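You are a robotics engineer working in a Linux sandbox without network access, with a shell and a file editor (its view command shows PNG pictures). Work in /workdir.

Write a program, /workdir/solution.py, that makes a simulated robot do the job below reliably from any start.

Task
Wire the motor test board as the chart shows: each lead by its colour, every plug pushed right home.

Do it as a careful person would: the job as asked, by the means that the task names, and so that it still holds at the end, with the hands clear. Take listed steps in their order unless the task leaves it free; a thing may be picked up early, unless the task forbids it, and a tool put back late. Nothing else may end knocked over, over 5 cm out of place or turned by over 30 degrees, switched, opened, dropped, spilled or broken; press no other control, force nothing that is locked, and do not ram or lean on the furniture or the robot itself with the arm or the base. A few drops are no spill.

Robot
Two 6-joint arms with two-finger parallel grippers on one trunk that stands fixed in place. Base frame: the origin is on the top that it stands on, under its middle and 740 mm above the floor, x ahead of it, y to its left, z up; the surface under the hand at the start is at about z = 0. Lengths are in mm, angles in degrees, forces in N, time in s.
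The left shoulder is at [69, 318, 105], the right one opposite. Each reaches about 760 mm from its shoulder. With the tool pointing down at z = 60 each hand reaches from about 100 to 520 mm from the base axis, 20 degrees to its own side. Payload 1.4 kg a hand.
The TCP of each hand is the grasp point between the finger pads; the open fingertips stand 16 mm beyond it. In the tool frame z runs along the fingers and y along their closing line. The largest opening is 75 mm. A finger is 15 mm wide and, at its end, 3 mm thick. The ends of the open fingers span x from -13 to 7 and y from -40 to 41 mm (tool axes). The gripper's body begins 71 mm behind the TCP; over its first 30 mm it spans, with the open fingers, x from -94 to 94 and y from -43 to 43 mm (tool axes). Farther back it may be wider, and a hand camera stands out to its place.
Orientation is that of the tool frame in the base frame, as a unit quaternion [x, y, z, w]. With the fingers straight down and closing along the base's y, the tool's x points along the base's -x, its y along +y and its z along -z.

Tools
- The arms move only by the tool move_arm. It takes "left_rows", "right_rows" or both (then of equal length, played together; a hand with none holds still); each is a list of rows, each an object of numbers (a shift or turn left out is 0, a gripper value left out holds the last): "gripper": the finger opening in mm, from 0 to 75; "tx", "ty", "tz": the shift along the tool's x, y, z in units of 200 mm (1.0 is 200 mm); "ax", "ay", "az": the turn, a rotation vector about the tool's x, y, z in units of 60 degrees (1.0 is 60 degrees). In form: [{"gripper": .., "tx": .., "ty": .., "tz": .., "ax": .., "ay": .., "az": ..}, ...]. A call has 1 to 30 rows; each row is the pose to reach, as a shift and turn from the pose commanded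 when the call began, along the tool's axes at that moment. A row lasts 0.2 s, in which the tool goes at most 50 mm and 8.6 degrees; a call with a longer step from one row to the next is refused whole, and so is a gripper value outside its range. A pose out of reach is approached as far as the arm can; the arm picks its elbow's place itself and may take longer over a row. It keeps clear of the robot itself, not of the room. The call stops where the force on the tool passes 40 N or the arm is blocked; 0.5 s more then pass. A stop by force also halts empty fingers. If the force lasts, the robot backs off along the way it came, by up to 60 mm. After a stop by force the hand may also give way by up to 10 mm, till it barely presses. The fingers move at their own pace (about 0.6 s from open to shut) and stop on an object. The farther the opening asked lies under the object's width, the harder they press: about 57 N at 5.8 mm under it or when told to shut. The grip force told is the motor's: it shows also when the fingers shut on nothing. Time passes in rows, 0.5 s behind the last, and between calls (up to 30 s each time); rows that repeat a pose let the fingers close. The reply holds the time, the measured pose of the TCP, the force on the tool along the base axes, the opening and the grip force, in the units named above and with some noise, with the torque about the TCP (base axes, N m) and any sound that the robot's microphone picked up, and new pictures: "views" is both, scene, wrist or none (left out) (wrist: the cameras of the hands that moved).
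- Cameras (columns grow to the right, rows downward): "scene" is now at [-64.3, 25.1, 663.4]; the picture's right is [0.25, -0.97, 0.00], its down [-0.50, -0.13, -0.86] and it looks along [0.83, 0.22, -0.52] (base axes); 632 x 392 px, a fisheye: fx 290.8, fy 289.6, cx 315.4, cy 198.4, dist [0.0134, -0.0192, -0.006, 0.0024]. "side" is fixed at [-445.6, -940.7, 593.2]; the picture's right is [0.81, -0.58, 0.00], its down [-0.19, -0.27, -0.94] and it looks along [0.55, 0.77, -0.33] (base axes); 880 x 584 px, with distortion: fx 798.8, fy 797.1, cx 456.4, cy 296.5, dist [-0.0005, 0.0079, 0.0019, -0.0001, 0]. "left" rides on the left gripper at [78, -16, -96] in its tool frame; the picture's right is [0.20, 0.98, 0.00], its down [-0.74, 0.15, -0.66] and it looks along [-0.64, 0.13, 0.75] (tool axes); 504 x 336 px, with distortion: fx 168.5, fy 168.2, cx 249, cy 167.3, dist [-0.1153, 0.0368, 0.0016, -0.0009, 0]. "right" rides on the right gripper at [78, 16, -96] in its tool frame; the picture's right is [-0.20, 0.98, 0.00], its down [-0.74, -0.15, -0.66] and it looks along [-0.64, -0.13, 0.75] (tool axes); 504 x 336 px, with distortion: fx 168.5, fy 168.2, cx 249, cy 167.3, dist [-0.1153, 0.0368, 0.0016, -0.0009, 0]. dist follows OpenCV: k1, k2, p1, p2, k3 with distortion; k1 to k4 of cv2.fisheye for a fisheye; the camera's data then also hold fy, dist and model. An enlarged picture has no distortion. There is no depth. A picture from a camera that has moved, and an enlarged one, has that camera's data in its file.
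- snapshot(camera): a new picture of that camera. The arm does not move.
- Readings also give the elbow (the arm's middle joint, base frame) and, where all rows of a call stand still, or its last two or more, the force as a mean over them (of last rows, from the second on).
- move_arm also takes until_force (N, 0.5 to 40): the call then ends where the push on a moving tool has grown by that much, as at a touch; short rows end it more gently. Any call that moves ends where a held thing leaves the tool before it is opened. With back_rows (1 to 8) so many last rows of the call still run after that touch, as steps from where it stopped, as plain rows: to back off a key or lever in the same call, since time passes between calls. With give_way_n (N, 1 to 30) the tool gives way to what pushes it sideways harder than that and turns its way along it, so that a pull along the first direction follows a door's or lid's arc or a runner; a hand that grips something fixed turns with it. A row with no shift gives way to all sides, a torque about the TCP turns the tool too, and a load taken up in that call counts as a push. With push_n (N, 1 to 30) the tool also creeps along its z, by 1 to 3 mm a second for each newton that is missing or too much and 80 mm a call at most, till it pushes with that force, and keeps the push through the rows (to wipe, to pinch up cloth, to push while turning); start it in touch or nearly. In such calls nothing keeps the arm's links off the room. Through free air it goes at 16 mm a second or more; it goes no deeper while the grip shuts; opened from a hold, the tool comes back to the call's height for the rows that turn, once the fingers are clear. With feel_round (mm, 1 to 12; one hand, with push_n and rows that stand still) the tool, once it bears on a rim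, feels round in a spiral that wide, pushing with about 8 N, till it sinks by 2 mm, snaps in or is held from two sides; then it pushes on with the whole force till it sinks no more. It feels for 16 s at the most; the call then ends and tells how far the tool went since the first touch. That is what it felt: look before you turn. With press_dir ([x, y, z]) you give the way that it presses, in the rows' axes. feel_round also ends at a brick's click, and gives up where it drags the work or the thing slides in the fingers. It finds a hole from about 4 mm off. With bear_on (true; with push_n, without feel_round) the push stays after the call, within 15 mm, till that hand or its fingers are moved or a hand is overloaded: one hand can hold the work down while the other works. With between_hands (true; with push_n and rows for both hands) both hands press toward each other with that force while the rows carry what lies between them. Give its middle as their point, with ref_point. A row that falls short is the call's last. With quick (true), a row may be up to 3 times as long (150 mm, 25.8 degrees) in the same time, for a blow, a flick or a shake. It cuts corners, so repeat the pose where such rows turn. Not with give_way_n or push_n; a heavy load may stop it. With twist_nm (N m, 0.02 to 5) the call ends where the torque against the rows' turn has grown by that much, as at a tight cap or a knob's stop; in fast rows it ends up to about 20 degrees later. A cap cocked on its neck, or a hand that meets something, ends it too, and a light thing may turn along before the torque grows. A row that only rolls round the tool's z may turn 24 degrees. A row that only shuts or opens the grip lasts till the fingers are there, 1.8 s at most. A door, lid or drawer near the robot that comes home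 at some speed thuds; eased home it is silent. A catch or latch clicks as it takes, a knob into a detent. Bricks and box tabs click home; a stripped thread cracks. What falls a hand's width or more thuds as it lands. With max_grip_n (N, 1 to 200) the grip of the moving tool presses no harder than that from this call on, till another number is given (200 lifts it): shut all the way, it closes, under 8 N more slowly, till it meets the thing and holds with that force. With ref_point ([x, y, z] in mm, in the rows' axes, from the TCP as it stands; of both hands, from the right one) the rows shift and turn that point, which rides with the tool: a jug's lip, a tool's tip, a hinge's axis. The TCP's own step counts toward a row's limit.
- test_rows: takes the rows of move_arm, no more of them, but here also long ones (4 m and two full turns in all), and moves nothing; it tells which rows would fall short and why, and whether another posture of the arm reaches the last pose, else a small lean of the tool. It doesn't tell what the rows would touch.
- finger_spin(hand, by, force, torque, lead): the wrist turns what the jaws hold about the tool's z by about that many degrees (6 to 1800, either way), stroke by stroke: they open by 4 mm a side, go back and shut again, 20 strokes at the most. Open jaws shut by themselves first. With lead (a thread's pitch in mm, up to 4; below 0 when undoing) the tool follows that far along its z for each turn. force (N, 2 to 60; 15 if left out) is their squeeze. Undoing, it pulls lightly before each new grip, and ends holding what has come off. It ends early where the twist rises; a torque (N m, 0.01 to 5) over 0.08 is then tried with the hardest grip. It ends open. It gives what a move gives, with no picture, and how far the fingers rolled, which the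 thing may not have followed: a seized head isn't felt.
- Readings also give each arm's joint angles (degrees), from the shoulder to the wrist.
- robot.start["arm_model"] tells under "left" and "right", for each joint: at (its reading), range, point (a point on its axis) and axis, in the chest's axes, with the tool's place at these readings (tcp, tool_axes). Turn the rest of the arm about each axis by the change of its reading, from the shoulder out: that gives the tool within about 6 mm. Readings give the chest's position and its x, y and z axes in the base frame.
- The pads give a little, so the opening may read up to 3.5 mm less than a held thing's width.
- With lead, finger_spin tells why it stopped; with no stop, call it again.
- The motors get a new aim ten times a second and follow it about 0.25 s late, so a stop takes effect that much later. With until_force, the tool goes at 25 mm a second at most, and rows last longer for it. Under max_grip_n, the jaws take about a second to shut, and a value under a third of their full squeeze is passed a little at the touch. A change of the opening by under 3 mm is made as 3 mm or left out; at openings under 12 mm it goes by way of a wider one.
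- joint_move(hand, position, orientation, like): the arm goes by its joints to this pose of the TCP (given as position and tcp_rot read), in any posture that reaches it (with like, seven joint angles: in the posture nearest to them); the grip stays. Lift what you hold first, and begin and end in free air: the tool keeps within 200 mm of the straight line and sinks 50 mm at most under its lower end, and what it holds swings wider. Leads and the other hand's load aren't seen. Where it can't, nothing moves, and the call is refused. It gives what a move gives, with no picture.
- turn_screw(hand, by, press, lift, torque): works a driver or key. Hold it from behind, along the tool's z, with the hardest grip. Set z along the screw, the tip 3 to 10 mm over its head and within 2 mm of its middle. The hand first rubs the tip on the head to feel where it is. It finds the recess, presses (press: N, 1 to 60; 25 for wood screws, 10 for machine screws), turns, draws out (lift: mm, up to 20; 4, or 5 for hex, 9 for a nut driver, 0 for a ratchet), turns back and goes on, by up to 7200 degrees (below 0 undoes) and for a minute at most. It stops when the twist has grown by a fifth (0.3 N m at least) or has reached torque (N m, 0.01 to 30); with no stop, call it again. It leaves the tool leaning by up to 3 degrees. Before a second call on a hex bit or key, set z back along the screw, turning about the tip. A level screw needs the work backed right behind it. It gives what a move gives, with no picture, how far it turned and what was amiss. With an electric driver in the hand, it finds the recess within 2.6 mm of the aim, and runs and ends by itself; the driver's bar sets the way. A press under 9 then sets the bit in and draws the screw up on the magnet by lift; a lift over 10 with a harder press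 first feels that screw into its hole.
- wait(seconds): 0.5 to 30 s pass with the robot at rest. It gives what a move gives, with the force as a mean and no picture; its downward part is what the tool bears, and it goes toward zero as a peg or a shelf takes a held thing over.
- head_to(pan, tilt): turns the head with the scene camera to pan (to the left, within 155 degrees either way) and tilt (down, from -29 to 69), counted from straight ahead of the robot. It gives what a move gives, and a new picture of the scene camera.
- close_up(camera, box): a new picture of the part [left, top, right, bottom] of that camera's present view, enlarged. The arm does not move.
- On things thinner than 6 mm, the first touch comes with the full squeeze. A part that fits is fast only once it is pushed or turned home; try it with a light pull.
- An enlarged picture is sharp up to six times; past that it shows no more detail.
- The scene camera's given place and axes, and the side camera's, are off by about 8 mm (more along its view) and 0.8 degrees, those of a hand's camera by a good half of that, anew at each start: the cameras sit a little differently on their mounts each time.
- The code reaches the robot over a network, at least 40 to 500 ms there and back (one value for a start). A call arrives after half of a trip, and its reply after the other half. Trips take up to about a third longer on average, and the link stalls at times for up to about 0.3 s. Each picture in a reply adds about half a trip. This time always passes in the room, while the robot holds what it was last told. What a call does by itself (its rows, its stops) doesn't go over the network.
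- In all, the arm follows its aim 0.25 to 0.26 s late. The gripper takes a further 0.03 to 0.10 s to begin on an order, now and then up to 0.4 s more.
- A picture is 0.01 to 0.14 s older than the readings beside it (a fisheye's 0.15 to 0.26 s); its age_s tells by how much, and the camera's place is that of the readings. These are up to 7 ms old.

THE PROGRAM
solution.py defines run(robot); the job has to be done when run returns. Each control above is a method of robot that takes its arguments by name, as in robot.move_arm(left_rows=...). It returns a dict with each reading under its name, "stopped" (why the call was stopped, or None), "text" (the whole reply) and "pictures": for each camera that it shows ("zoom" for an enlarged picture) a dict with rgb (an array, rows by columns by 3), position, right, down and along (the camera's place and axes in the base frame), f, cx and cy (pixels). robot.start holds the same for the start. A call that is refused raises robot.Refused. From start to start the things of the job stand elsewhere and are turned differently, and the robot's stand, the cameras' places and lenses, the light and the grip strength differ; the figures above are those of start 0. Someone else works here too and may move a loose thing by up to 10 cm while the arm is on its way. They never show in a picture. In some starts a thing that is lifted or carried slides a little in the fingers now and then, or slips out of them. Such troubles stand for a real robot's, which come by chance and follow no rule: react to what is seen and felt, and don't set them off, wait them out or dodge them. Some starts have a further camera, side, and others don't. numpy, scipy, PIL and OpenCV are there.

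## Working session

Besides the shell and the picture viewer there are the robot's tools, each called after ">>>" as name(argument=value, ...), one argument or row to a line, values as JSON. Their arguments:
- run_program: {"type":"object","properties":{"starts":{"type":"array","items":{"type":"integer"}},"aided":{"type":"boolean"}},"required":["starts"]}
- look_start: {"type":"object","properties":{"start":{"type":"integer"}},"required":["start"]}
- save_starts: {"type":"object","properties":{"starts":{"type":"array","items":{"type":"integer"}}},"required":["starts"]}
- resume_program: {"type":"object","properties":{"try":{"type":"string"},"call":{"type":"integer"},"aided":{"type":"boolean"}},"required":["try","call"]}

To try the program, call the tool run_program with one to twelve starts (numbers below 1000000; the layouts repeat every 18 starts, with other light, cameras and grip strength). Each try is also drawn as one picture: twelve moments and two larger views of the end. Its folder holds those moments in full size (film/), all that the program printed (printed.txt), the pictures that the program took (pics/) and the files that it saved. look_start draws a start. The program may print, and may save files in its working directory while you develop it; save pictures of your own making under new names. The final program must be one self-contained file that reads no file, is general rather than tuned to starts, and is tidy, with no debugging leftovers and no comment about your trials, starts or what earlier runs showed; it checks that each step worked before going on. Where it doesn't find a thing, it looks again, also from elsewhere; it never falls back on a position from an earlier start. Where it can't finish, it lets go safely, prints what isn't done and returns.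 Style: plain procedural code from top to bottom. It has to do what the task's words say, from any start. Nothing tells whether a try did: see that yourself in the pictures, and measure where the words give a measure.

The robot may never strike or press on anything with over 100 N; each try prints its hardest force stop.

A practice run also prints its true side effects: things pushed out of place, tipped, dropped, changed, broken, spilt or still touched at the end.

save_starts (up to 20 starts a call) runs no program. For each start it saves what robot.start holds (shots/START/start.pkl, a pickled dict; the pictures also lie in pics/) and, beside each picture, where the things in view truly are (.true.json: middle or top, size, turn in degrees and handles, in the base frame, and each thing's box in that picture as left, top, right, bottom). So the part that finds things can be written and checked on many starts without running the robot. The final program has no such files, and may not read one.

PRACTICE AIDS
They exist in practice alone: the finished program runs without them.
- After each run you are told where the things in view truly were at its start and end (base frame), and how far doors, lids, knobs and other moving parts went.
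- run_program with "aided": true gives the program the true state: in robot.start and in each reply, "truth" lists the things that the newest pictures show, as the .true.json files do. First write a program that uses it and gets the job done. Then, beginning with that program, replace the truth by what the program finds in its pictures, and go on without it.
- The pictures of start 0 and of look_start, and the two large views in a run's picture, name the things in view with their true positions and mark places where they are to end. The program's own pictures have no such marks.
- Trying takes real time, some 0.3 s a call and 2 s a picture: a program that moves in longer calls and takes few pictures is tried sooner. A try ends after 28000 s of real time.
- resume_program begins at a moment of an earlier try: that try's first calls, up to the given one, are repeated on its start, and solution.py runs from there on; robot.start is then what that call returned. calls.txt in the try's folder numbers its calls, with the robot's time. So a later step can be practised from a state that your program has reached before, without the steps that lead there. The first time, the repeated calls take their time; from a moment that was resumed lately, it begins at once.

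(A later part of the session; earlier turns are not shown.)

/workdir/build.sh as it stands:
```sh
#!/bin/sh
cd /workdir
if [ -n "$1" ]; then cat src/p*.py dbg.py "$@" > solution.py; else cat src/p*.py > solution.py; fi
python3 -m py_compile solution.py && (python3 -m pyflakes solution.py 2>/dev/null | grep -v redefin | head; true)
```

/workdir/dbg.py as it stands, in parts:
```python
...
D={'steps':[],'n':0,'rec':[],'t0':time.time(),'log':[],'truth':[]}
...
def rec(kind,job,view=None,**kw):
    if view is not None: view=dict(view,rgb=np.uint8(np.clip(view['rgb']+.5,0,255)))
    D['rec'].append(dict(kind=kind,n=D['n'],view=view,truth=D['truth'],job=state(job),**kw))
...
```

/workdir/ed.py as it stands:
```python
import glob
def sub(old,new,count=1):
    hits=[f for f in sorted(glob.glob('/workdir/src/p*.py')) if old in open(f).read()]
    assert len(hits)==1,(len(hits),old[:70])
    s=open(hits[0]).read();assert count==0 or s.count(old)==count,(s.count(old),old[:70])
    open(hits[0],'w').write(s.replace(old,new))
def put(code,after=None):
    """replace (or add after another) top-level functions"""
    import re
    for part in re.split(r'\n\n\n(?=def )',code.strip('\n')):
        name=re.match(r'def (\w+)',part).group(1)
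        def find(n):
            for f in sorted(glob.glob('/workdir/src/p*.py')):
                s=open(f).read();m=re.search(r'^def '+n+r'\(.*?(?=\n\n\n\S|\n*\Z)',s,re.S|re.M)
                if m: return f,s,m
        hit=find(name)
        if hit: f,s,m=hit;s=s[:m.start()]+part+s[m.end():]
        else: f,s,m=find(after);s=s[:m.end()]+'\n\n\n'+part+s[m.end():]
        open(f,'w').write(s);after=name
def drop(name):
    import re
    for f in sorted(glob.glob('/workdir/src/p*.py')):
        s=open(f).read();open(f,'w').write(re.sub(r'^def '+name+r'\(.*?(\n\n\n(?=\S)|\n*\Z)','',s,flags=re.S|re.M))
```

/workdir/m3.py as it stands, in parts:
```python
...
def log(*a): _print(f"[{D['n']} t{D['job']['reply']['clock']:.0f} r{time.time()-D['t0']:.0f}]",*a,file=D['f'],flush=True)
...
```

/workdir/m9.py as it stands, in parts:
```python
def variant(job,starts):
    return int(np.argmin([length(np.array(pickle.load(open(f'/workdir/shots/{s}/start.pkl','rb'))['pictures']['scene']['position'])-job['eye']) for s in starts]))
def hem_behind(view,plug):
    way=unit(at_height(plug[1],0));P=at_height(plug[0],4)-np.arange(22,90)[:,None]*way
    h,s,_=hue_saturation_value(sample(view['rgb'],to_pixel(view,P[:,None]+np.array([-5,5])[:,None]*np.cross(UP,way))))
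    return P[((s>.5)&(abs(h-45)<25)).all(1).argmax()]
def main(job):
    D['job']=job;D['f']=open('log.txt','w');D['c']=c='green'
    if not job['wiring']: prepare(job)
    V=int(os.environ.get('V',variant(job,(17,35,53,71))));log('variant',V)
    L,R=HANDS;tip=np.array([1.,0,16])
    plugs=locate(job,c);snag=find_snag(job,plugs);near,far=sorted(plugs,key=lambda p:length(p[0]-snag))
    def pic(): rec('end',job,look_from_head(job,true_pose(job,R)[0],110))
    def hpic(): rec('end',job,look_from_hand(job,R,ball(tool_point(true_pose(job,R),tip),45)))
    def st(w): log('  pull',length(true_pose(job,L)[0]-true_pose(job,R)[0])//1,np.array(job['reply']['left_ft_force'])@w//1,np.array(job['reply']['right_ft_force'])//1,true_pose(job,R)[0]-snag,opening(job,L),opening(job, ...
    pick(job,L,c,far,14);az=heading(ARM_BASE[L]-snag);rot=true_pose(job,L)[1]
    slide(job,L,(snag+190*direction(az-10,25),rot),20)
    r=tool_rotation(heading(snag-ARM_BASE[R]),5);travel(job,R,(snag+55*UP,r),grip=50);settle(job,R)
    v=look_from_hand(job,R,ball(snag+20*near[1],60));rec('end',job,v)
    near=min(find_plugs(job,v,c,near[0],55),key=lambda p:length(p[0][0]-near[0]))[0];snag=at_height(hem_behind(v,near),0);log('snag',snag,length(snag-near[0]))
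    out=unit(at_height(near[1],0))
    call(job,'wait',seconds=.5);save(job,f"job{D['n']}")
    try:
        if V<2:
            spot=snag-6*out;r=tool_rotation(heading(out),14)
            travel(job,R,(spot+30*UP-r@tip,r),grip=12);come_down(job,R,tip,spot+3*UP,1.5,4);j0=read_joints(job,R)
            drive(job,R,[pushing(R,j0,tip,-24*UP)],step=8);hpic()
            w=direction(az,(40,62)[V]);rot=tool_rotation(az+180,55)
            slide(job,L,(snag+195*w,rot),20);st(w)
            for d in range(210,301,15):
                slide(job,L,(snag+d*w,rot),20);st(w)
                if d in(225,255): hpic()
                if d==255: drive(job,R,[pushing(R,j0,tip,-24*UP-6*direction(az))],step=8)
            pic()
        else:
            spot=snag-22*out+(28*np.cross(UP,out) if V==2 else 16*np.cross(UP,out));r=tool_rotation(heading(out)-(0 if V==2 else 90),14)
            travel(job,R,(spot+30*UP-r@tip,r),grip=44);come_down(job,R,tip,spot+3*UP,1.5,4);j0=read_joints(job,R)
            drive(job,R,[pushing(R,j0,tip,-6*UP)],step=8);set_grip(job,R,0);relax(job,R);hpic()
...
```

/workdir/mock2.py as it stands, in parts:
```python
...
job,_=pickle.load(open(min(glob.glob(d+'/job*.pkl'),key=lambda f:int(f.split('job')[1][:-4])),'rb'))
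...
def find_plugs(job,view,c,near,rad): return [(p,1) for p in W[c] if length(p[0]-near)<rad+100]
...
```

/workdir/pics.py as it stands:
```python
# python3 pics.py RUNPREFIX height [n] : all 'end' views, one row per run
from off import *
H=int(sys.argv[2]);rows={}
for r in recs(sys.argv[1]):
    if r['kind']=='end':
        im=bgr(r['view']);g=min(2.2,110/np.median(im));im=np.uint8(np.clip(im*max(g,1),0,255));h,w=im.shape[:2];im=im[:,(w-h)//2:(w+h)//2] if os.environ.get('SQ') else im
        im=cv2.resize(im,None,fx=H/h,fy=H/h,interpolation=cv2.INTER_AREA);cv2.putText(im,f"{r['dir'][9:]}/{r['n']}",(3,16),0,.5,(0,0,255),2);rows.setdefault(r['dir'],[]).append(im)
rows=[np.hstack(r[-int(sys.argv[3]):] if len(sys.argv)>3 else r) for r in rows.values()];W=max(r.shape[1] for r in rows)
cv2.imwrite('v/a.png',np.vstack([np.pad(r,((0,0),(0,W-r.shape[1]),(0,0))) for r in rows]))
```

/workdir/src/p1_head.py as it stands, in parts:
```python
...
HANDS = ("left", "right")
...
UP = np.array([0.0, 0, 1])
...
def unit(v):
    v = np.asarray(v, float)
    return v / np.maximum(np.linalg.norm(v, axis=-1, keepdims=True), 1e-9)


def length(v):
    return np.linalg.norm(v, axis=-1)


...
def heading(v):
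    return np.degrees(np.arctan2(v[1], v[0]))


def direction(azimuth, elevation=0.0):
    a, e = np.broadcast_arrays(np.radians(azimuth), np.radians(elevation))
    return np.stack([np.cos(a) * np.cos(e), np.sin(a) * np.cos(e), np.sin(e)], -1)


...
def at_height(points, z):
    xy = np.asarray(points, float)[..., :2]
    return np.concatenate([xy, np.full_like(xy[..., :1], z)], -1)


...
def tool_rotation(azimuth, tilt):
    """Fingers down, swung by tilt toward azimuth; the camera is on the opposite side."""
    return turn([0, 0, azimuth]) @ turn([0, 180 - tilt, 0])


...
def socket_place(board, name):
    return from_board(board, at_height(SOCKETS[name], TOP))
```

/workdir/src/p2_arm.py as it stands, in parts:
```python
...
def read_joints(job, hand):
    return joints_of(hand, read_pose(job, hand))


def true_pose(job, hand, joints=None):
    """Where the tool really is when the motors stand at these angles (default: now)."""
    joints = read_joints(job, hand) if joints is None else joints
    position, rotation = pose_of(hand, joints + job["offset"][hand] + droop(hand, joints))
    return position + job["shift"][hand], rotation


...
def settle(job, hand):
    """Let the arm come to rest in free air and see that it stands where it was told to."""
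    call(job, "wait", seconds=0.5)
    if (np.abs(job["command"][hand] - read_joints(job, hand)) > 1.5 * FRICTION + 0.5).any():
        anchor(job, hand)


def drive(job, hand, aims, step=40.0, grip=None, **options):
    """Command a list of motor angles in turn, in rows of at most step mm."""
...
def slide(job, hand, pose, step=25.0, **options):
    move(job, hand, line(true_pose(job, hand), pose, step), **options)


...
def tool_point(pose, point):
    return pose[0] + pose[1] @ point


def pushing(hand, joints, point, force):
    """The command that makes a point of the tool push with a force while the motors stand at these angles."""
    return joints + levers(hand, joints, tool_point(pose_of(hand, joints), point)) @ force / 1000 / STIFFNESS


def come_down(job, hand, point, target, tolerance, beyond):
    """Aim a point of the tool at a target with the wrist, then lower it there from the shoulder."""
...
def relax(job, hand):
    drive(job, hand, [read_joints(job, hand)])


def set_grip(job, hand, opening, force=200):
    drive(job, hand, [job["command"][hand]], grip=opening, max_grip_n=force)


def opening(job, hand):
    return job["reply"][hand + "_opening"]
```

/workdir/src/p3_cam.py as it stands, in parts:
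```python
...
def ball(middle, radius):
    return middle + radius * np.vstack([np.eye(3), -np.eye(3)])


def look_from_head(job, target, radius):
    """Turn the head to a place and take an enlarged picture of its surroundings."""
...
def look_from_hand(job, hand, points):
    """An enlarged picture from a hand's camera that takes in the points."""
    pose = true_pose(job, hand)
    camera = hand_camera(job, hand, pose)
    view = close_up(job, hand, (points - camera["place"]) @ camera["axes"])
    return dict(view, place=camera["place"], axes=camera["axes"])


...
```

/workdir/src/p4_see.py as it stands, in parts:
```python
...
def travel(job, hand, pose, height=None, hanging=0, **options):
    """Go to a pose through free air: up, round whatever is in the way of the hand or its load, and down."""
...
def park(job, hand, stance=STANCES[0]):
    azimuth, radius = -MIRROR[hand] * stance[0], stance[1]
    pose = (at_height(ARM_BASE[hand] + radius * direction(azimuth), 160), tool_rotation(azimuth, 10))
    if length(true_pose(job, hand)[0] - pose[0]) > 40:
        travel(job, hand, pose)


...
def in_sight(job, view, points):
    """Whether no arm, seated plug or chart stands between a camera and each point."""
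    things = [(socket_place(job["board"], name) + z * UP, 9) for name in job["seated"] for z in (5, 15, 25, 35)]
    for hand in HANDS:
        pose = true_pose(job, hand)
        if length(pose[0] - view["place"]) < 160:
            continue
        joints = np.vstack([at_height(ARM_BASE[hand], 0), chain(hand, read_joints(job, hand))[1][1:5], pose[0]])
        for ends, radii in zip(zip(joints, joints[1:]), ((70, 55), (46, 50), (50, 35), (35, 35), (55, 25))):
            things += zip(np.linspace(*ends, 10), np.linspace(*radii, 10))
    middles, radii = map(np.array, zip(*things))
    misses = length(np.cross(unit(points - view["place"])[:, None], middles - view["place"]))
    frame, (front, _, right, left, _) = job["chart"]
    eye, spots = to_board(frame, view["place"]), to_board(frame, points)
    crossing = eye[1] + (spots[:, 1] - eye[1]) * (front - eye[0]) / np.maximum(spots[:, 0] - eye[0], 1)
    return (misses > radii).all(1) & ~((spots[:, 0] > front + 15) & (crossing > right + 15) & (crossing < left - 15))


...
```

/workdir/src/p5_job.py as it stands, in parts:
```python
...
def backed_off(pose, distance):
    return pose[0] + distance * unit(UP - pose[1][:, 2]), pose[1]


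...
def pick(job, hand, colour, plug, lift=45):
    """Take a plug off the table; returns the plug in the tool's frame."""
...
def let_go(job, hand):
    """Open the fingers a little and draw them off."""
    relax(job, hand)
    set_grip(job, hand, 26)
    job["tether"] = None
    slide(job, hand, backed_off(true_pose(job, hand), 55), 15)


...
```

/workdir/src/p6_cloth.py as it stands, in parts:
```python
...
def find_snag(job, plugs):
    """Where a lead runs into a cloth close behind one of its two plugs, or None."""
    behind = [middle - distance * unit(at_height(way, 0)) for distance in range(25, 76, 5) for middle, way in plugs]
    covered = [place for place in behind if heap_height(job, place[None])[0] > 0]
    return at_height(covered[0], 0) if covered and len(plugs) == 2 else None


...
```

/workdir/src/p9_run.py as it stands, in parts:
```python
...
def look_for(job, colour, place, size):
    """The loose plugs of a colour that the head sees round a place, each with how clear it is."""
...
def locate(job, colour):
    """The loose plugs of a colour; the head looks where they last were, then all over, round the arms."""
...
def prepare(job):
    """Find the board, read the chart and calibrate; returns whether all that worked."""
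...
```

View /workdir/v/a.png

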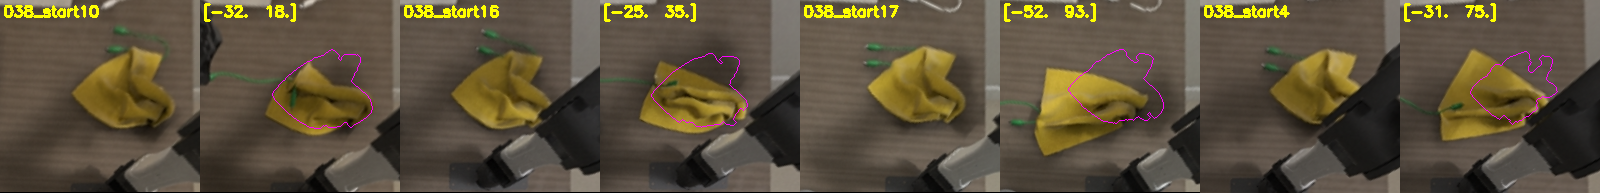

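```bash
cd /workdir && cat runs/040_start17/printed.txt; for s in 17 35; do echo "## $s"; tail -n 5 runs/040_start$s/log.txt | cut -c1-130; done; OMP_NUM_THREADS=1 python3 pics.py 040_start17 330
```

```text
## 17
[93 t159 r111] !! 891, in main
    near=min(find_plugs(job,v,c,near[0],55),key=lambda p:length(p[0][0]-near[0]))[0];snag=at_height(hem_behind(v,near),0);log('sna
         ~~~^^^^^^^^^^^^^^^^^^^^^^^^^^^^^^^^^^^^^^^^^^^^^^^^^^^^^^^^^^^^^^^^^^^^^
ValueError: min() iterable argument is empty

## 35
[92 t126 r95] !! 891, in main
    near=min(find_plugs(job,v,c,near[0],55),key=lambda p:length(p[0][0]-near[0]))[0];snag=at_height(hem_behind(v,near),0);log('sna
         ~~~^^^^^^^^^^^^^^^^^^^^^^^^^^^^^^^^^^^^^^^^^^^^^^^^^^^^^^^^^^^^^^^^^^^^^
ValueError: min() iterable argument is empty
```

View /workdir/v/a.png

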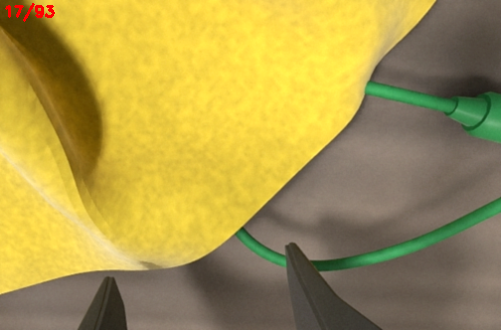

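```bash
cd /workdir && python3 - <<'E'
s=open('m9.py').read()
s=s.replace("travel(job,R,(snag+55*UP,r),grip=50)","snag=snag+45*direction(az);travel(job,R,(snag+55*UP+[10,-10,0],r),grip=50)")
s=s.replace("ball(snag+20*near[1],60)","ball(snag+30*near[1],70)").replace("find_plugs(job,v,c,near[0],55),key=lambda p:length(p[0][0]-near[0])","find_plugs(job,v,c,snag+50*near[1],70),key=lambda p:length(p[0][0]-snag)")
open('m9.py','w').write(s)
E
./build.sh m3.py m9.py && for v in 0 2; do V=$v OMP_NUM_THREADS=1 timeout 300 python3 mock2.py 038_start17 | tail -5; done
```

```text
mock ok 58 []
mock ok 68 []
```

>>> run_program(
  starts=[17,35,53,71],
  aided=true,
)

```text
start 17: the program ran to its end; ended at 183 s after 111 calls; force stops 1, the hardest at 40 N; side effects: patch green b is still touched; picture: runs/041_start17/film.png
truly, at the start (base frame, mm): red lead middle [190.0, 789.0, 3.0]; red plug middle [195.0, 705.0, 6.0], turned 17.0 degrees; red plug middle [235.0, 718.0, 6.0], turned -162.0 degrees; black lead middle [306.0, 782.0, 3.0]; black plug middle [281.0, 701.0, 6.0], turned -4.0 degrees; black plug middle [323.0, 699.0, 6.0], turned 178.0 degrees; blue lead middle [371.0, 806.0, 3.0]; blue plug middle [358.0, 723.0, 6.0], turned 5.0 degrees; blue plug middle [400.0, 727.0, 6.0], turned -174.0 degrees; yellow lead middle [417.0, 709.0, 3.0]; yellow plug middle [403.0, 625.0, 6.0], turned 35.0 degrees; yellow plug middle [438.0, 649.0, 6.0], turned -144.0 degrees; green lead middle [395.0, -247.0, 4.0]; green plug middle [380.0, -164.0, 7.0], turned -62.0 degrees; green plug middle [422.0, -167.0, 6.0], turned 177.0 degrees; white lead middle [553.0, -343.0, 3.0]
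truly, at the end (base frame, mm): red lead middle [190.0, 789.0, 3.0]; red plug middle [195.0, 705.0, 6.0], turned 17.0 degrees; red plug middle [235.0, 718.0, 6.0], turned -162.0 degrees; black lead middle [306.0, 782.0, 3.0]; black plug middle [281.0, 701.0, 6.0], turned -4.0 degrees; black plug middle [323.0, 699.0, 6.0], turned 178.0 degrees; blue lead middle [371.0, 806.0, 3.0]; blue plug middle [358.0, 723.0, 6.0], turned 5.0 degrees; blue plug middle [400.0, 727.0, 6.0], turned -174.0 degrees; yellow lead middle [417.0, 709.0, 3.0]; yellow plug middle [403.0, 625.0, 6.0], turned 35.0 degrees; yellow plug middle [438.0, 649.0, 6.0], turned -144.0 degrees; green lead middle [297.0, -111.0, 50.0]; green plug middle [300.0, -103.0, 8.0], turned -108.0 degrees; green plug middle [246.0, -32.0, 118.0], turned -79.0 degrees; white lead middle [553.0, -343.0, 3.0]

start 35: the program ran to its end; ended at 125 s after 91 calls; force stops 0; side effects: patch green b is still touched; picture: runs/041_start35/film.png
truly, at the start (base frame, mm): red lead middle [190.0, 789.0, 3.0]; red plug middle [195.0, 705.0, 6.0], turned 17.0 degrees; red plug middle [235.0, 718.0, 6.0], turned -162.0 degrees; black lead middle [306.0, 782.0, 3.0]; black plug middle [281.0, 701.0, 6.0], turned -4.0 degrees; black plug middle [323.0, 699.0, 6.0], turned 178.0 degrees; blue lead middle [371.0, 806.0, 3.0]; blue plug middle [358.0, 723.0, 6.0], turned 5.0 degrees; blue plug middle [400.0, 727.0, 6.0], turned -174.0 degrees; yellow lead middle [417.0, 709.0, 3.0]; yellow plug middle [403.0, 625.0, 6.0], turned 35.0 degrees; yellow plug middle [438.0, 649.0, 6.0], turned -144.0 degrees; green lead middle [395.0, -247.0, 4.0]; green plug middle [380.0, -164.0, 7.0], turned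 -62.0 degrees; green plug middle [422.0, -167.0, 6.0], turned 177.0 degrees; white lead middle [553.0, -343.0, 3.0]
truly, at the end (base frame, mm): red lead middle [190.0, 789.0, 3.0]; red plug middle [195.0, 705.0, 6.0], turned 17.0 degrees; red plug middle [235.0, 718.0, 6.0], turned -162.0 degrees; black lead middle [306.0, 782.0, 3.0]; black plug middle [281.0, 701.0, 6.0], turned -4.0 degrees; black plug middle [323.0, 699.0, 6.0], turned 178.0 degrees; blue lead middle [371.0, 806.0, 3.0]; blue plug middle [358.0, 723.0, 6.0], turned 5.0 degrees; blue plug middle [400.0, 727.0, 6.0], turned -174.0 degrees; yellow lead middle [417.0, 709.0, 3.0]; yellow plug middle [403.0, 625.0, 6.0], turned 35.0 degrees; yellow plug middle [438.0, 649.0, 6.0], turned -144.0 degrees; green lead middle [350.0, -159.0, 30.0]; green plug middle [347.0, -120.0, 7.0], turned -21.0 degrees; green plug middle [320.0, -60.0, 61.0], turned 168.0 degrees; white lead middle [553.0, -343.0, 3.0]
ght(job, view, grid[peaks])
                                                                   ~~~~~~~~^^^^^^^^^^^^^^^^^^^^^^^^
  File "solution.py", line 980, in in_sight
    middles, radii = map(np.array, zip(*things))
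    ^^^^^^^^^^^^^^
ValueError: not enough values to unpack (expected 2, got 0)

start 53: the program ran to its end; ended at 169 s after 92 calls; force stops 0; side effects: patch green b is still touched; patch green is still touched; picture: runs/041_start53/film.png
truly, at the start (base frame, mm): red lead middle [190.0, 789.0, 3.0]; red plug middle [195.0, 705.0, 6.0], turned 17.0 degrees; red plug middle [235.0, 718.0, 6.0], turned -162.0 degrees; black lead middle [306.0, 782.0, 3.0]; black plug middle [281.0, 701.0, 6.0], turned -4.0 degrees; black plug middle [323.0, 699.0, 6.0], turned 178.0 degrees; blue lead middle [371.0, 806.0, 3.0]; blue plug middle [358.0, 723.0, 6.0], turned 5.0 degrees; blue plug middle [400.0, 727.0, 6.0], turned -174.0 degrees; yellow lead middle [417.0, 709.0, 3.0]; yellow plug middle [403.0, 625.0, 6.0], turned 35.0 degrees; yellow plug middle [438.0, 649.0, 6.0], turned -144.0 degrees; green lead middle [395.0, -247.0, 4.0]; green plug middle [380.0, -164.0, 7.0], turned -62.0 degrees; green plug middle [422.0, -167.0, 6.0], turned 177.0 degrees; white lead middle [553.0, -343.0, 3.0]
truly, at the end (base frame, mm): red lead middle [190.0, 789.0, 3.0]; red plug middle [195.0, 705.0, 6.0], turned 17.0 degrees; red plug middle [235.0, 718.0, 6.0], turned -162.0 degrees; black lead middle [306.0, 782.0, 3.0]; black plug middle [281.0, 701.0, 6.0], turned -4.0 degrees; black plug middle [323.0, 699.0, 6.0], turned 178.0 degrees; blue lead middle [371.0, 806.0, 3.0]; blue plug middle [358.0, 723.0, 6.0], turned 5.0 degrees; blue plug middle [400.0, 727.0, 6.0], turned -174.0 degrees; yellow lead middle [417.0, 709.0, 3.0]; yellow plug middle [403.0, 625.0, 6.0], turned 35.0 degrees; yellow plug middle [438.0, 649.0, 6.0],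 turned -144.0 degrees; green lead middle [343.0, -156.0, 30.0]; green plug middle [340.0, -113.0, 7.0], turned -20.0 degrees; green plug middle [316.0, -59.0, 65.0], turned 10.0 degrees; white lead middle [553.0, -343.0, 3.0]
ght(job, view, grid[peaks])
                                                                   ~~~~~~~~^^^^^^^^^^^^^^^^^^^^^^^^
  File "solution.py", line 980, in in_sight
    middles, radii = map(np.array, zip(*things))
    ^^^^^^^^^^^^^^
ValueError: not enough values to unpack (expected 2, got 0)

start 71: the program ran to its end; ended at 182 s after 127 calls; force stops 0; side effects: dust cloth was pushed out of place; patch green b is still touched; picture: runs/041_start71/film.png
truly, at the start (base frame, mm): red lead middle [190.0, 789.0, 3.0]; red plug middle [195.0, 705.0, 6.0], turned 17.0 degrees; red plug middle [235.0, 718.0, 6.0], turned -162.0 degrees; black lead middle [306.0, 782.0, 3.0]; black plug middle [281.0, 701.0, 6.0], turned -4.0 degrees; black plug middle [323.0, 699.0, 6.0], turned 178.0 degrees; blue lead middle [371.0, 806.0, 3.0]; blue plug middle [358.0, 723.0, 6.0], turned 5.0 degrees; blue plug middle [400.0, 727.0, 6.0], turned -174.0 degrees; yellow lead middle [417.0, 709.0, 3.0]; yellow plug middle [403.0, 625.0, 6.0], turned 35.0 degrees; yellow plug middle [438.0, 649.0, 6.0], turned -144.0 degrees; green lead middle [395.0, -247.0, 4.0]; green plug middle [380.0, -164.0, 7.0], turned -62.0 degrees; green plug middle [422.0, -167.0, 6.0], turned 177.0 degrees; white lead middle [553.0, -343.0, 3.0]
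truly, at the end (base frame, mm): red lead middle [190.0, 789.0, 3.0]; red plug middle [195.0, 705.0, 6.0], turned 17.0 degrees; red plug middle [235.0, 718.0, 6.0], turned -162.0 degrees; black lead middle [306.0, 782.0, 3.0]; black plug middle [281.0, 701.0, 6.0], turned -4.0 degrees; black plug middle [323.0, 699.0, 6.0], turned 178.0 degrees; blue lead middle [371.0, 806.0, 3.0]; blue plug middle [358.0, 723.0, 6.0], turned 5.0 degrees; blue plug middle [400.0, 727.0, 6.0], turned -174.0 degrees; yellow lead middle [417.0, 709.0, 3.0]; yellow plug middle [403.0, 625.0, 6.0], turned 35.0 degrees; yellow plug middle [438.0, 649.0, 6.0], turned -144.0 degrees; green lead middle [253.0, -2.0, 84.0]; green plug middle [263.0, -31.0, 13.0], turned -88.0 degrees; green plug middle [188.0, 73.0, 164.0], turned -58.0 degrees; white lead middle [553.0, -343.0, 3.0]
```

```bash
cd /workdir && for s in 17 35 53 71; do echo "## $s"; grep -E "pull|snag|>>|!!|vari|\] T " runs/041_start$s/log.txt | cut -d']' -f2- | cut -c1-130; done; SQ=1 OMP_NUM_THREADS=1 python3 pics.py 041 300
```

```text
## 17
 variant 0
 snag [ 323.9 -165.3    0. ] 48.630446508489754
   pull 185.0 -10.0 [ 0.  0. 21.] [-5.  -9.4 16.7] 10.5 12.2
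   pull 197.0 -12.0 [ 0.  0. 20.] [-5.4 -9.1 16.8] 10.5 12.0
   pull 206.0 -16.0 [ 1.  1. 22.] [-8.1 -6.6 16.8] 10.5 11.5
    >> ['stopped in row 2 (left hand): the force on the tool passed its limit at 40 N (the readings are from after the stop); the 
 T stopped in row 2 (left hand): the force on the tool passed its limit at 40 N (the readings are from after the stop); the comman
## 35
 variant 1
 !! ght(job, view, grid[peaks])
## 53
 variant 2
 !! ght(job, view, grid[peaks])
## 71
 variant 3
 snag [ 320.2 -160.5    0. ] 46.37831196584005
   pull 217.0 -5.0 [-5.  0. -2.] [-0.1 -2.2 97.7] 10.5 4.5
   pull 231.0 -3.0 [ 3. -1.  0.] [-0.5 -2.7 97.1] 10.5 4.5
   pull 250.0 -5.0 [-3.  2.  0.] [ 1.2 -5.6 94.2] 10.5 4.5
   pull 257.0 -8.0 [4. 2. 2.] [ 0.4 -5.1 96.5] 10.5 4.5
   pull 269.0 -12.0 [-6.  7.  1.] [-1.  -5.  96.8] 10.5 4.5
   pull 276.0 -17.0 [-9. 11.  3.] [ -2.3  -3.3 100.4] 10.5 4.5
   pull 283.0 -20.0 [-6. 14.  5.] [ -4.2  -0.5 103.6] 10.5 4.5
   pull 290.0 -24.0 [-14.  18.   6.] [ -5.1   0.3 106.6] 10.5 4.5
```

View /workdir/v/a.png

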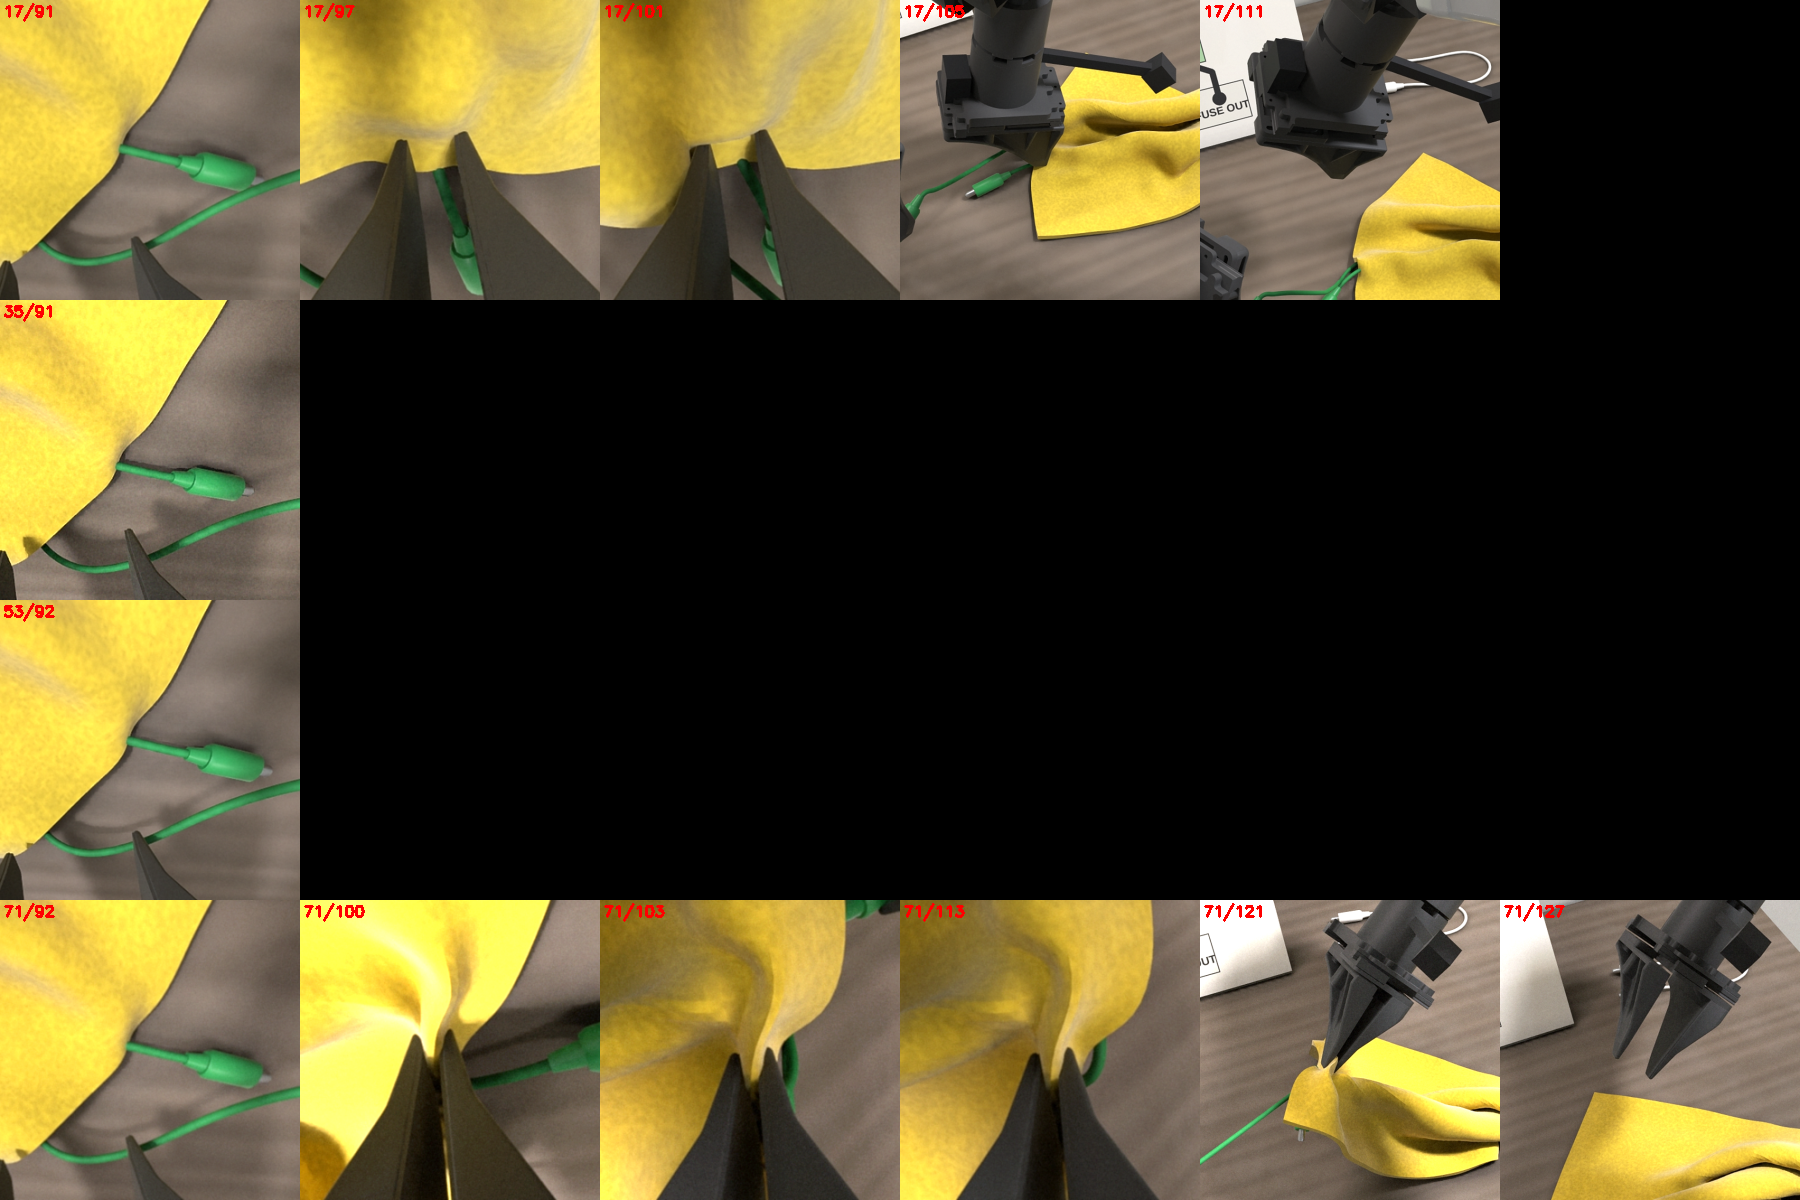

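```bash
cd /workdir && python3 - <<'E'
from ed import *
sub('''    things = [(socket_place(job["board"], name) + z * UP, 9) for name in job["seated"] for z in (5, 15, 25, 35)]
''','''    things = [(socket_place(job["board"], name) + z * UP, 9 * (name in job["seated"]))
              for name in SOCKETS for z in (5, 15, 25, 35)]
''')
s=open('m9.py').read()
s=s[:s.index('def main')]+'''def main(job):
    D['job']=job;D['f']=open('log.txt','w');D['c']=c='green'
    if not job['wiring']: prepare(job)
    V=int(os.environ.get('V',variant(job,(17,4,10,16))));log('variant',V)
    L,R=HANDS;tip=np.array([1.5,0,16])
    plugs=locate(job,c);snag=find_snag(job,plugs);near,far=sorted(plugs,key=lambda p:length(p[0]-snag))
    def pic(): rec('end',job,look_from_head(job,snag,110))
    def hpic(): rec('end',job,look_from_hand(job,R,ball(tool_point(true_pose(job,R),tip),50)))
    for k in range(2):
        r=tool_rotation(heading(near[1])-125,5);travel(job,R,(snag+55*UP,r),grip=70);settle(job,R)
        v=look_from_hand(job,R,ball(snag+20*near[1],65));rec('end',job,v)
        near=min(find_plugs(job,v,c,near[0],70),key=lambda p:length(p[0][0]-near[0]))[0];snag=at_height(hem_behind(v,near),0);log('snag',snag,length(snag-near[0]))
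        out=unit(at_height(near[1],0));ang=(35,35,25,45)[V];w=direction(heading(out)-ang);r=tool_rotation(heading(w)-90,5)
        b=at_height(near[0],0)-30*out;gap=np.clip(length(b-snag)+12,24,45);spot=b-(gap/2+1.5)*w
        travel(job,R,(spot+25*UP-r@tip,r),grip=gap);come_down(job,R,tip,spot+3*UP,1.2,4);j0=read_joints(job,R)
        drive(job,R,[pushing(R,j0,tip,-20*UP)],step=8)
        if not k: hpic()
        for g in(gap+12,gap+24,75): set_grip(job,R,g);log('  pull',opening(job,R),job['reply']['right_grasp_force'],np.array(job['reply']['right_ft_force'])//1,tool_point(true_pose(job,R),tip)-spot)
        if not k: hpic()
        relax(job,R);slide(job,R,backed_off(true_pose(job,R),50));near=(near[0]+20*w,near[1])
    park(job,R);pic()
    near=min(look_for(job,c,near[0],150),key=lambda p:length(p[0][0]-near[0]))[0]
    pick(job,R,c,near,14);p,r=true_pose(job,R);slide(job,R,(p+60*direction(heading(near[1])),r),12);let_go(job,R);park(job,R);pic()
'''
open('m9.py','w').write(s)
E
./build.sh m3.py m9.py && for v in 0 2; do V=$v OMP_NUM_THREADS=1 timeout 300 python3 mock2.py 038_start17 | tail -5; done
```

```text
mock ok 72 []
mock ok 72 []
```

>>> run_program(
  starts=[17,4,10,16],
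  aided=true,
)

```text
start 17: the program ran to its end; ended at 213 s after 134 calls; force stops 0; side effects: none; picture: runs/042_start17/film.png
truly, at the start (base frame, mm): red lead middle [190.0, 789.0, 3.0]; red plug middle [195.0, 705.0, 6.0], turned 17.0 degrees; red plug middle [235.0, 718.0, 6.0], turned -162.0 degrees; black lead middle [306.0, 782.0, 3.0]; black plug middle [281.0, 701.0, 6.0], turned -4.0 degrees; black plug middle [323.0, 699.0, 6.0], turned 178.0 degrees; blue lead middle [371.0, 806.0, 3.0]; blue plug middle [358.0, 723.0, 6.0], turned 5.0 degrees; blue plug middle [400.0, 727.0, 6.0], turned -174.0 degrees; yellow lead middle [417.0, 709.0, 3.0]; yellow plug middle [403.0, 625.0, 6.0], turned 35.0 degrees; yellow plug middle [438.0, 649.0, 6.0], turned -144.0 degrees; green lead middle [395.0, -247.0, 4.0]; green plug middle [380.0, -164.0, 7.0], turned -62.0 degrees; green plug middle [422.0, -167.0, 6.0], turned 177.0 degrees; white lead middle [553.0, -343.0, 3.0]
truly, at the end (base frame, mm): red lead middle [190.0, 789.0, 3.0]; red plug middle [195.0, 705.0, 6.0], turned 17.0 degrees; red plug middle [235.0, 718.0, 6.0], turned -162.0 degrees; black lead middle [306.0, 782.0, 3.0]; black plug middle [281.0, 701.0, 6.0], turned -4.0 degrees; black plug middle [323.0, 699.0, 6.0], turned 178.0 degrees; blue lead middle [371.0, 806.0, 3.0]; blue plug middle [358.0, 723.0, 6.0], turned 5.0 degrees; blue plug middle [400.0, 727.0, 6.0], turned -174.0 degrees; yellow lead middle [417.0, 709.0, 3.0]; yellow plug middle [403.0, 625.0, 6.0], turned 35.0 degrees; yellow plug middle [438.0, 649.0, 6.0], turned -144.0 degrees; green lead middle [391.0, -204.0, 4.0]; green plug middle [383.0, -111.0, 7.0], turned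 9.0 degrees; green plug middle [437.0, -142.0, 6.0], turned 167.0 degrees; white lead middle [553.0, -343.0, 3.0]

start 4: the program ran to its end; ended at 175 s after 129 calls; force stops 0; side effects: none; picture: runs/042_start4/film.png
truly, at the start (base frame, mm): red lead middle [209.0, 629.0, 3.0]; red plug middle [157.0, 562.0, 6.0], turned -24.0 degrees; red plug middle [195.0, 545.0, 6.0], turned 157.0 degrees; black lead middle [292.0, 651.0, 3.0]; black plug middle [277.0, 568.0, 6.0], turned 3.0 degrees; black plug middle [320.0, 571.0, 6.0], turned -173.0 degrees; blue lead middle [287.0, 553.0, 3.0]; blue plug middle [317.0, 474.0, 6.0], turned 34.0 degrees; blue plug middle [351.0, 498.0, 6.0], turned -144.0 degrees; yellow lead middle [547.0, 502.0, 3.0]; yellow plug middle [532.0, 419.0, 6.0], turned 4.0 degrees; yellow plug middle [574.0, 422.0, 6.0], turned -175.0 degrees; green lead middle [376.0, -387.0, 3.0]; green plug middle [377.0, -304.0, 7.0], turned -57.0 degrees; green plug middle [420.0, -313.0, 6.0], turned 165.0 degrees; white lead middle [590.0, -499.0, 3.0]
truly, at the end (base frame, mm): red lead middle [209.0, 629.0, 3.0]; red plug middle [157.0, 562.0, 6.0], turned -24.0 degrees; red plug middle [195.0, 545.0, 6.0], turned 157.0 degrees; black lead middle [292.0, 651.0, 3.0]; black plug middle [277.0, 568.0, 6.0], turned 3.0 degrees; black plug middle [320.0, 571.0, 6.0], turned -173.0 degrees; blue lead middle [287.0, 553.0, 3.0]; blue plug middle [317.0, 474.0, 6.0], turned 34.0 degrees; blue plug middle [351.0, 498.0, 6.0], turned -144.0 degrees; yellow lead middle [547.0, 502.0, 3.0]; yellow plug middle [532.0, 419.0, 6.0], turned 4.0 degrees; yellow plug middle [574.0, 422.0, 6.0], turned -175.0 degrees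; green lead middle [385.0, -346.0, 4.0]; green plug middle [399.0, -253.0, 8.0], turned 11.0 degrees; green plug middle [440.0, -293.0, 6.0], turned 158.0 degrees; white lead middle [590.0, -499.0, 3.0]

start 10: the program ran to its end; ended at 220 s after 131 calls; force stops 0; side effects: none; picture: runs/042_start10/film.png
truly, at the start (base frame, mm): red lead middle [122.0, 686.0, 3.0]; red plug middle [103.0, 604.0, 6.0], turned 1.0 degrees; red plug middle [145.0, 605.0, 6.0], turned -178.0 degrees; black lead middle [267.0, 716.0, 3.0]; black plug middle [238.0, 636.0, 6.0], turned -7.0 degrees; black plug middle [280.0, 632.0, 6.0], turned 175.0 degrees; blue lead middle [370.0, 630.0, 3.0]; blue plug middle [317.0, 564.0, 6.0], turned -25.0 degrees; blue plug middle [355.0, 547.0, 6.0], turned 156.0 degrees; yellow lead middle [451.0, 638.0, 3.0]; yellow plug middle [424.0, 558.0, 6.0], turned -5.0 degrees; yellow plug middle [465.0, 555.0, 6.0], turned 176.0 degrees; green lead middle [430.0, -394.0, 4.0]; green plug middle [423.0, -307.0, 8.0], turned -59.0 degrees; green plug middle [471.0, -322.0, 6.0], turned 166.0 degrees; white lead middle [587.0, -361.0, 3.0]
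truly, at the end (base frame, mm): red lead middle [122.0, 686.0, 3.0]; red plug middle [103.0, 604.0, 6.0], turned 1.0 degrees; red plug middle [145.0, 605.0, 6.0], turned -178.0 degrees; black lead middle [267.0, 716.0, 3.0]; black plug middle [238.0, 636.0, 6.0], turned -7.0 degrees; black plug middle [280.0, 632.0, 6.0], turned 175.0 degrees; blue lead middle [370.0, 630.0, 3.0]; blue plug middle [317.0, 564.0, 6.0], turned -25.0 degrees; blue plug middle [355.0, 547.0, 6.0], turned 156.0 degrees; yellow lead middle [451.0, 638.0, 3.0]; yellow plug middle [424.0, 558.0, 6.0], turned -5.0 degrees; yellow plug middle [465.0, 555.0, 6.0], turned 176.0 degrees; green lead middle [444.0, -340.0, 3.0]; green plug middle [454.0, -251.0, 8.0], turned 9.0 degrees; green plug middle [508.0, -284.0, 6.0], turned 147.0 degrees; white lead middle [587.0, -361.0, 3.0]

start 16: the program ran to its end; ended at 170 s after 125 calls; force stops 0; side effects: none; picture: runs/042_start16/film.png
truly, at the start (base frame, mm): red lead middle [146.0, 707.0, 4.0]; red plug middle [117.0, 626.0, 6.0], turned 173.0 degrees; red plug middle [159.0, 624.0, 6.0], turned 177.0 degrees; black lead middle [203.0, 699.0, 3.0]; black plug middle [230.0, 619.0, 6.0], turned -140.0 degrees; black plug middle [266.0, 642.0, 6.0], turned -147.0 degrees; blue lead middle [383.0, 635.0, 3.0]; blue plug middle [329.0, 571.0, 6.0], turned -26.0 degrees; blue plug middle [367.0, 553.0, 6.0], turned 155.0 degrees; yellow lead middle [495.0, 581.0, 3.0]; yellow plug middle [485.0, 497.0, 6.0], turned 7.0 degrees; yellow plug middle [527.0, 503.0, 6.0], turned -172.0 degrees; green lead middle [367.0, -369.0, 3.0]; green plug middle [375.0, -285.0, 7.0], turned -70.0 degrees; green plug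 middle [415.0, -300.0, 6.0], turned 159.0 degrees; white lead middle [552.0, -370.0, 3.0]
truly, at the end (base frame, mm): red lead middle [146.0, 707.0, 4.0]; red plug middle [117.0, 626.0, 6.0], turned 173.0 degrees; red plug middle [159.0, 624.0, 6.0], turned 177.0 degrees; black lead middle [203.0, 699.0, 3.0]; black plug middle [230.0, 619.0, 6.0], turned -140.0 degrees; black plug middle [266.0, 642.0, 6.0], turned -147.0 degrees; blue lead middle [383.0, 635.0, 3.0]; blue plug middle [329.0, 571.0, 6.0], turned -26.0 degrees; blue plug middle [367.0, 553.0, 6.0], turned 155.0 degrees; yellow lead middle [495.0, 581.0, 3.0]; yellow plug middle [485.0, 497.0, 6.0], turned 7.0 degrees; yellow plug middle [527.0, 503.0, 6.0], turned -172.0 degrees; green lead middle [381.0, -328.0, 3.0]; green plug middle [403.0, -239.0, 8.0], turned 14.0 degrees; green plug middle [439.0, -278.0, 6.0], turned 155.0 degrees; white lead middle [552.0, -370.0, 3.0]
```

```bash
cd /workdir && for s in 10 16 17 4; do echo "## $s"; grep -E "pull|snag|>>|!!|vari|\] T " runs/042_start$s/log.txt | cut -d']' -f2- | cut -c1-130; done; SQ=1 OMP_NUM_THREADS=1 python3 pics.py 042 300
```

```text
## 10
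 variant 2
 snag [ 422. -351.    0.] 40.43345382632258
   pull 34.6 0.1 [ 1.  0. 17.] [-0.4 -0.3 -2.2]
   pull 47.4 0.0 [ 0.  0. 18.] [-2.7 -3.9 -2.5]
   pull 74.6 0.1 [ 0. -6. 16.] [ -9.6 -13.2  -1.4]
 snag [ 417.3 -343.5    0. ] 36.481407608842176
   pull 34.6 0.0 [-1.  0. 17.] [-2.8 -3.4 -3.2]
   pull 47.0 0.0 [ 0. -1. 18.] [-5.7 -5.4 -2.9]
   pull 74.6 0.0 [-1. -5. 19.] [-13.8 -13.5  -1.7]
## 16
 variant 3
 snag [ 354.7 -332.3    0. ] 46.412924575269805
   pull 39.8 0.1 [-1. -1. 17.] [-4.9 -2.7 -0.7]
   pull 51.5 0.0 [-1. -2. 19.] [-9.4 -4.2 -0.3]
   pull 74.5 0.1 [-6. -2. 19.] [-18.6  -8.4   2. ]
 snag [ 347.6 -334.3    0. ] 51.34500155389921
   pull 44.5 0.1 [ 0. -1. 19.] [-5.5 -2.5 -0.8]
   pull 56.9 0.0 [-2. -1. 19.] [-10.8  -3.8  -0.1]
   pull 74.5 0.1 [-3. -1. 20.] [-18.2  -6.4   2.1]
## 17
 variant 0
 snag [ 369.8 -217.6    0. ] 52.342112296181895
   pull 45.6 0.1 [ 0. -2. 17.] [-7.4 -5.7 -2. ]
   pull 57.3 0.1 [ 0. -3. 18.] [-10.7  -9.7  -1.6]
   pull 74.5 0.1 [ 0. -4. 19.] [-15.3 -15.9   0. ]
 snag [ 361.5 -216.4    0. ] 50.398802873658596
   pull 43.7 0.0 [-1. -1. 16.] [-5.6 -3.7 -2.1]
   pull 55.4 0.1 [ 1. -2. 17.] [-9.3 -7.2 -1.5]
   pull 74.5 0.0 [-2. -4. 19.] [-15.5 -13.1   0.3]
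## 4
 variant 1
 snag [ 358.7 -348.2    0. ] 49.35419346827326
   pull 42.3 0.0 [-1. -2. 18.] [-6.1 -0.9 -1.1]
   pull 54.7 0.0 [ 1. -2. 18.] [-9.9 -3.8 -0.7]
   pull 74.3 0.1 [-1. -5. 18.] [-16.7  -8.5   0.9]
 snag [ 353.5 -345.     0. ] 50.34689662729969
   pull 43.2 0.0 [-1.  0. 17.] [-4.2 -0.9 -1.2]
   pull 55.6 0.0 [-2. -1. 19.] [-8.6 -2.6 -0.9]
   pull 74.1 0.0 [-5. -2. 19.] [-15.8  -6.    0.6]
```

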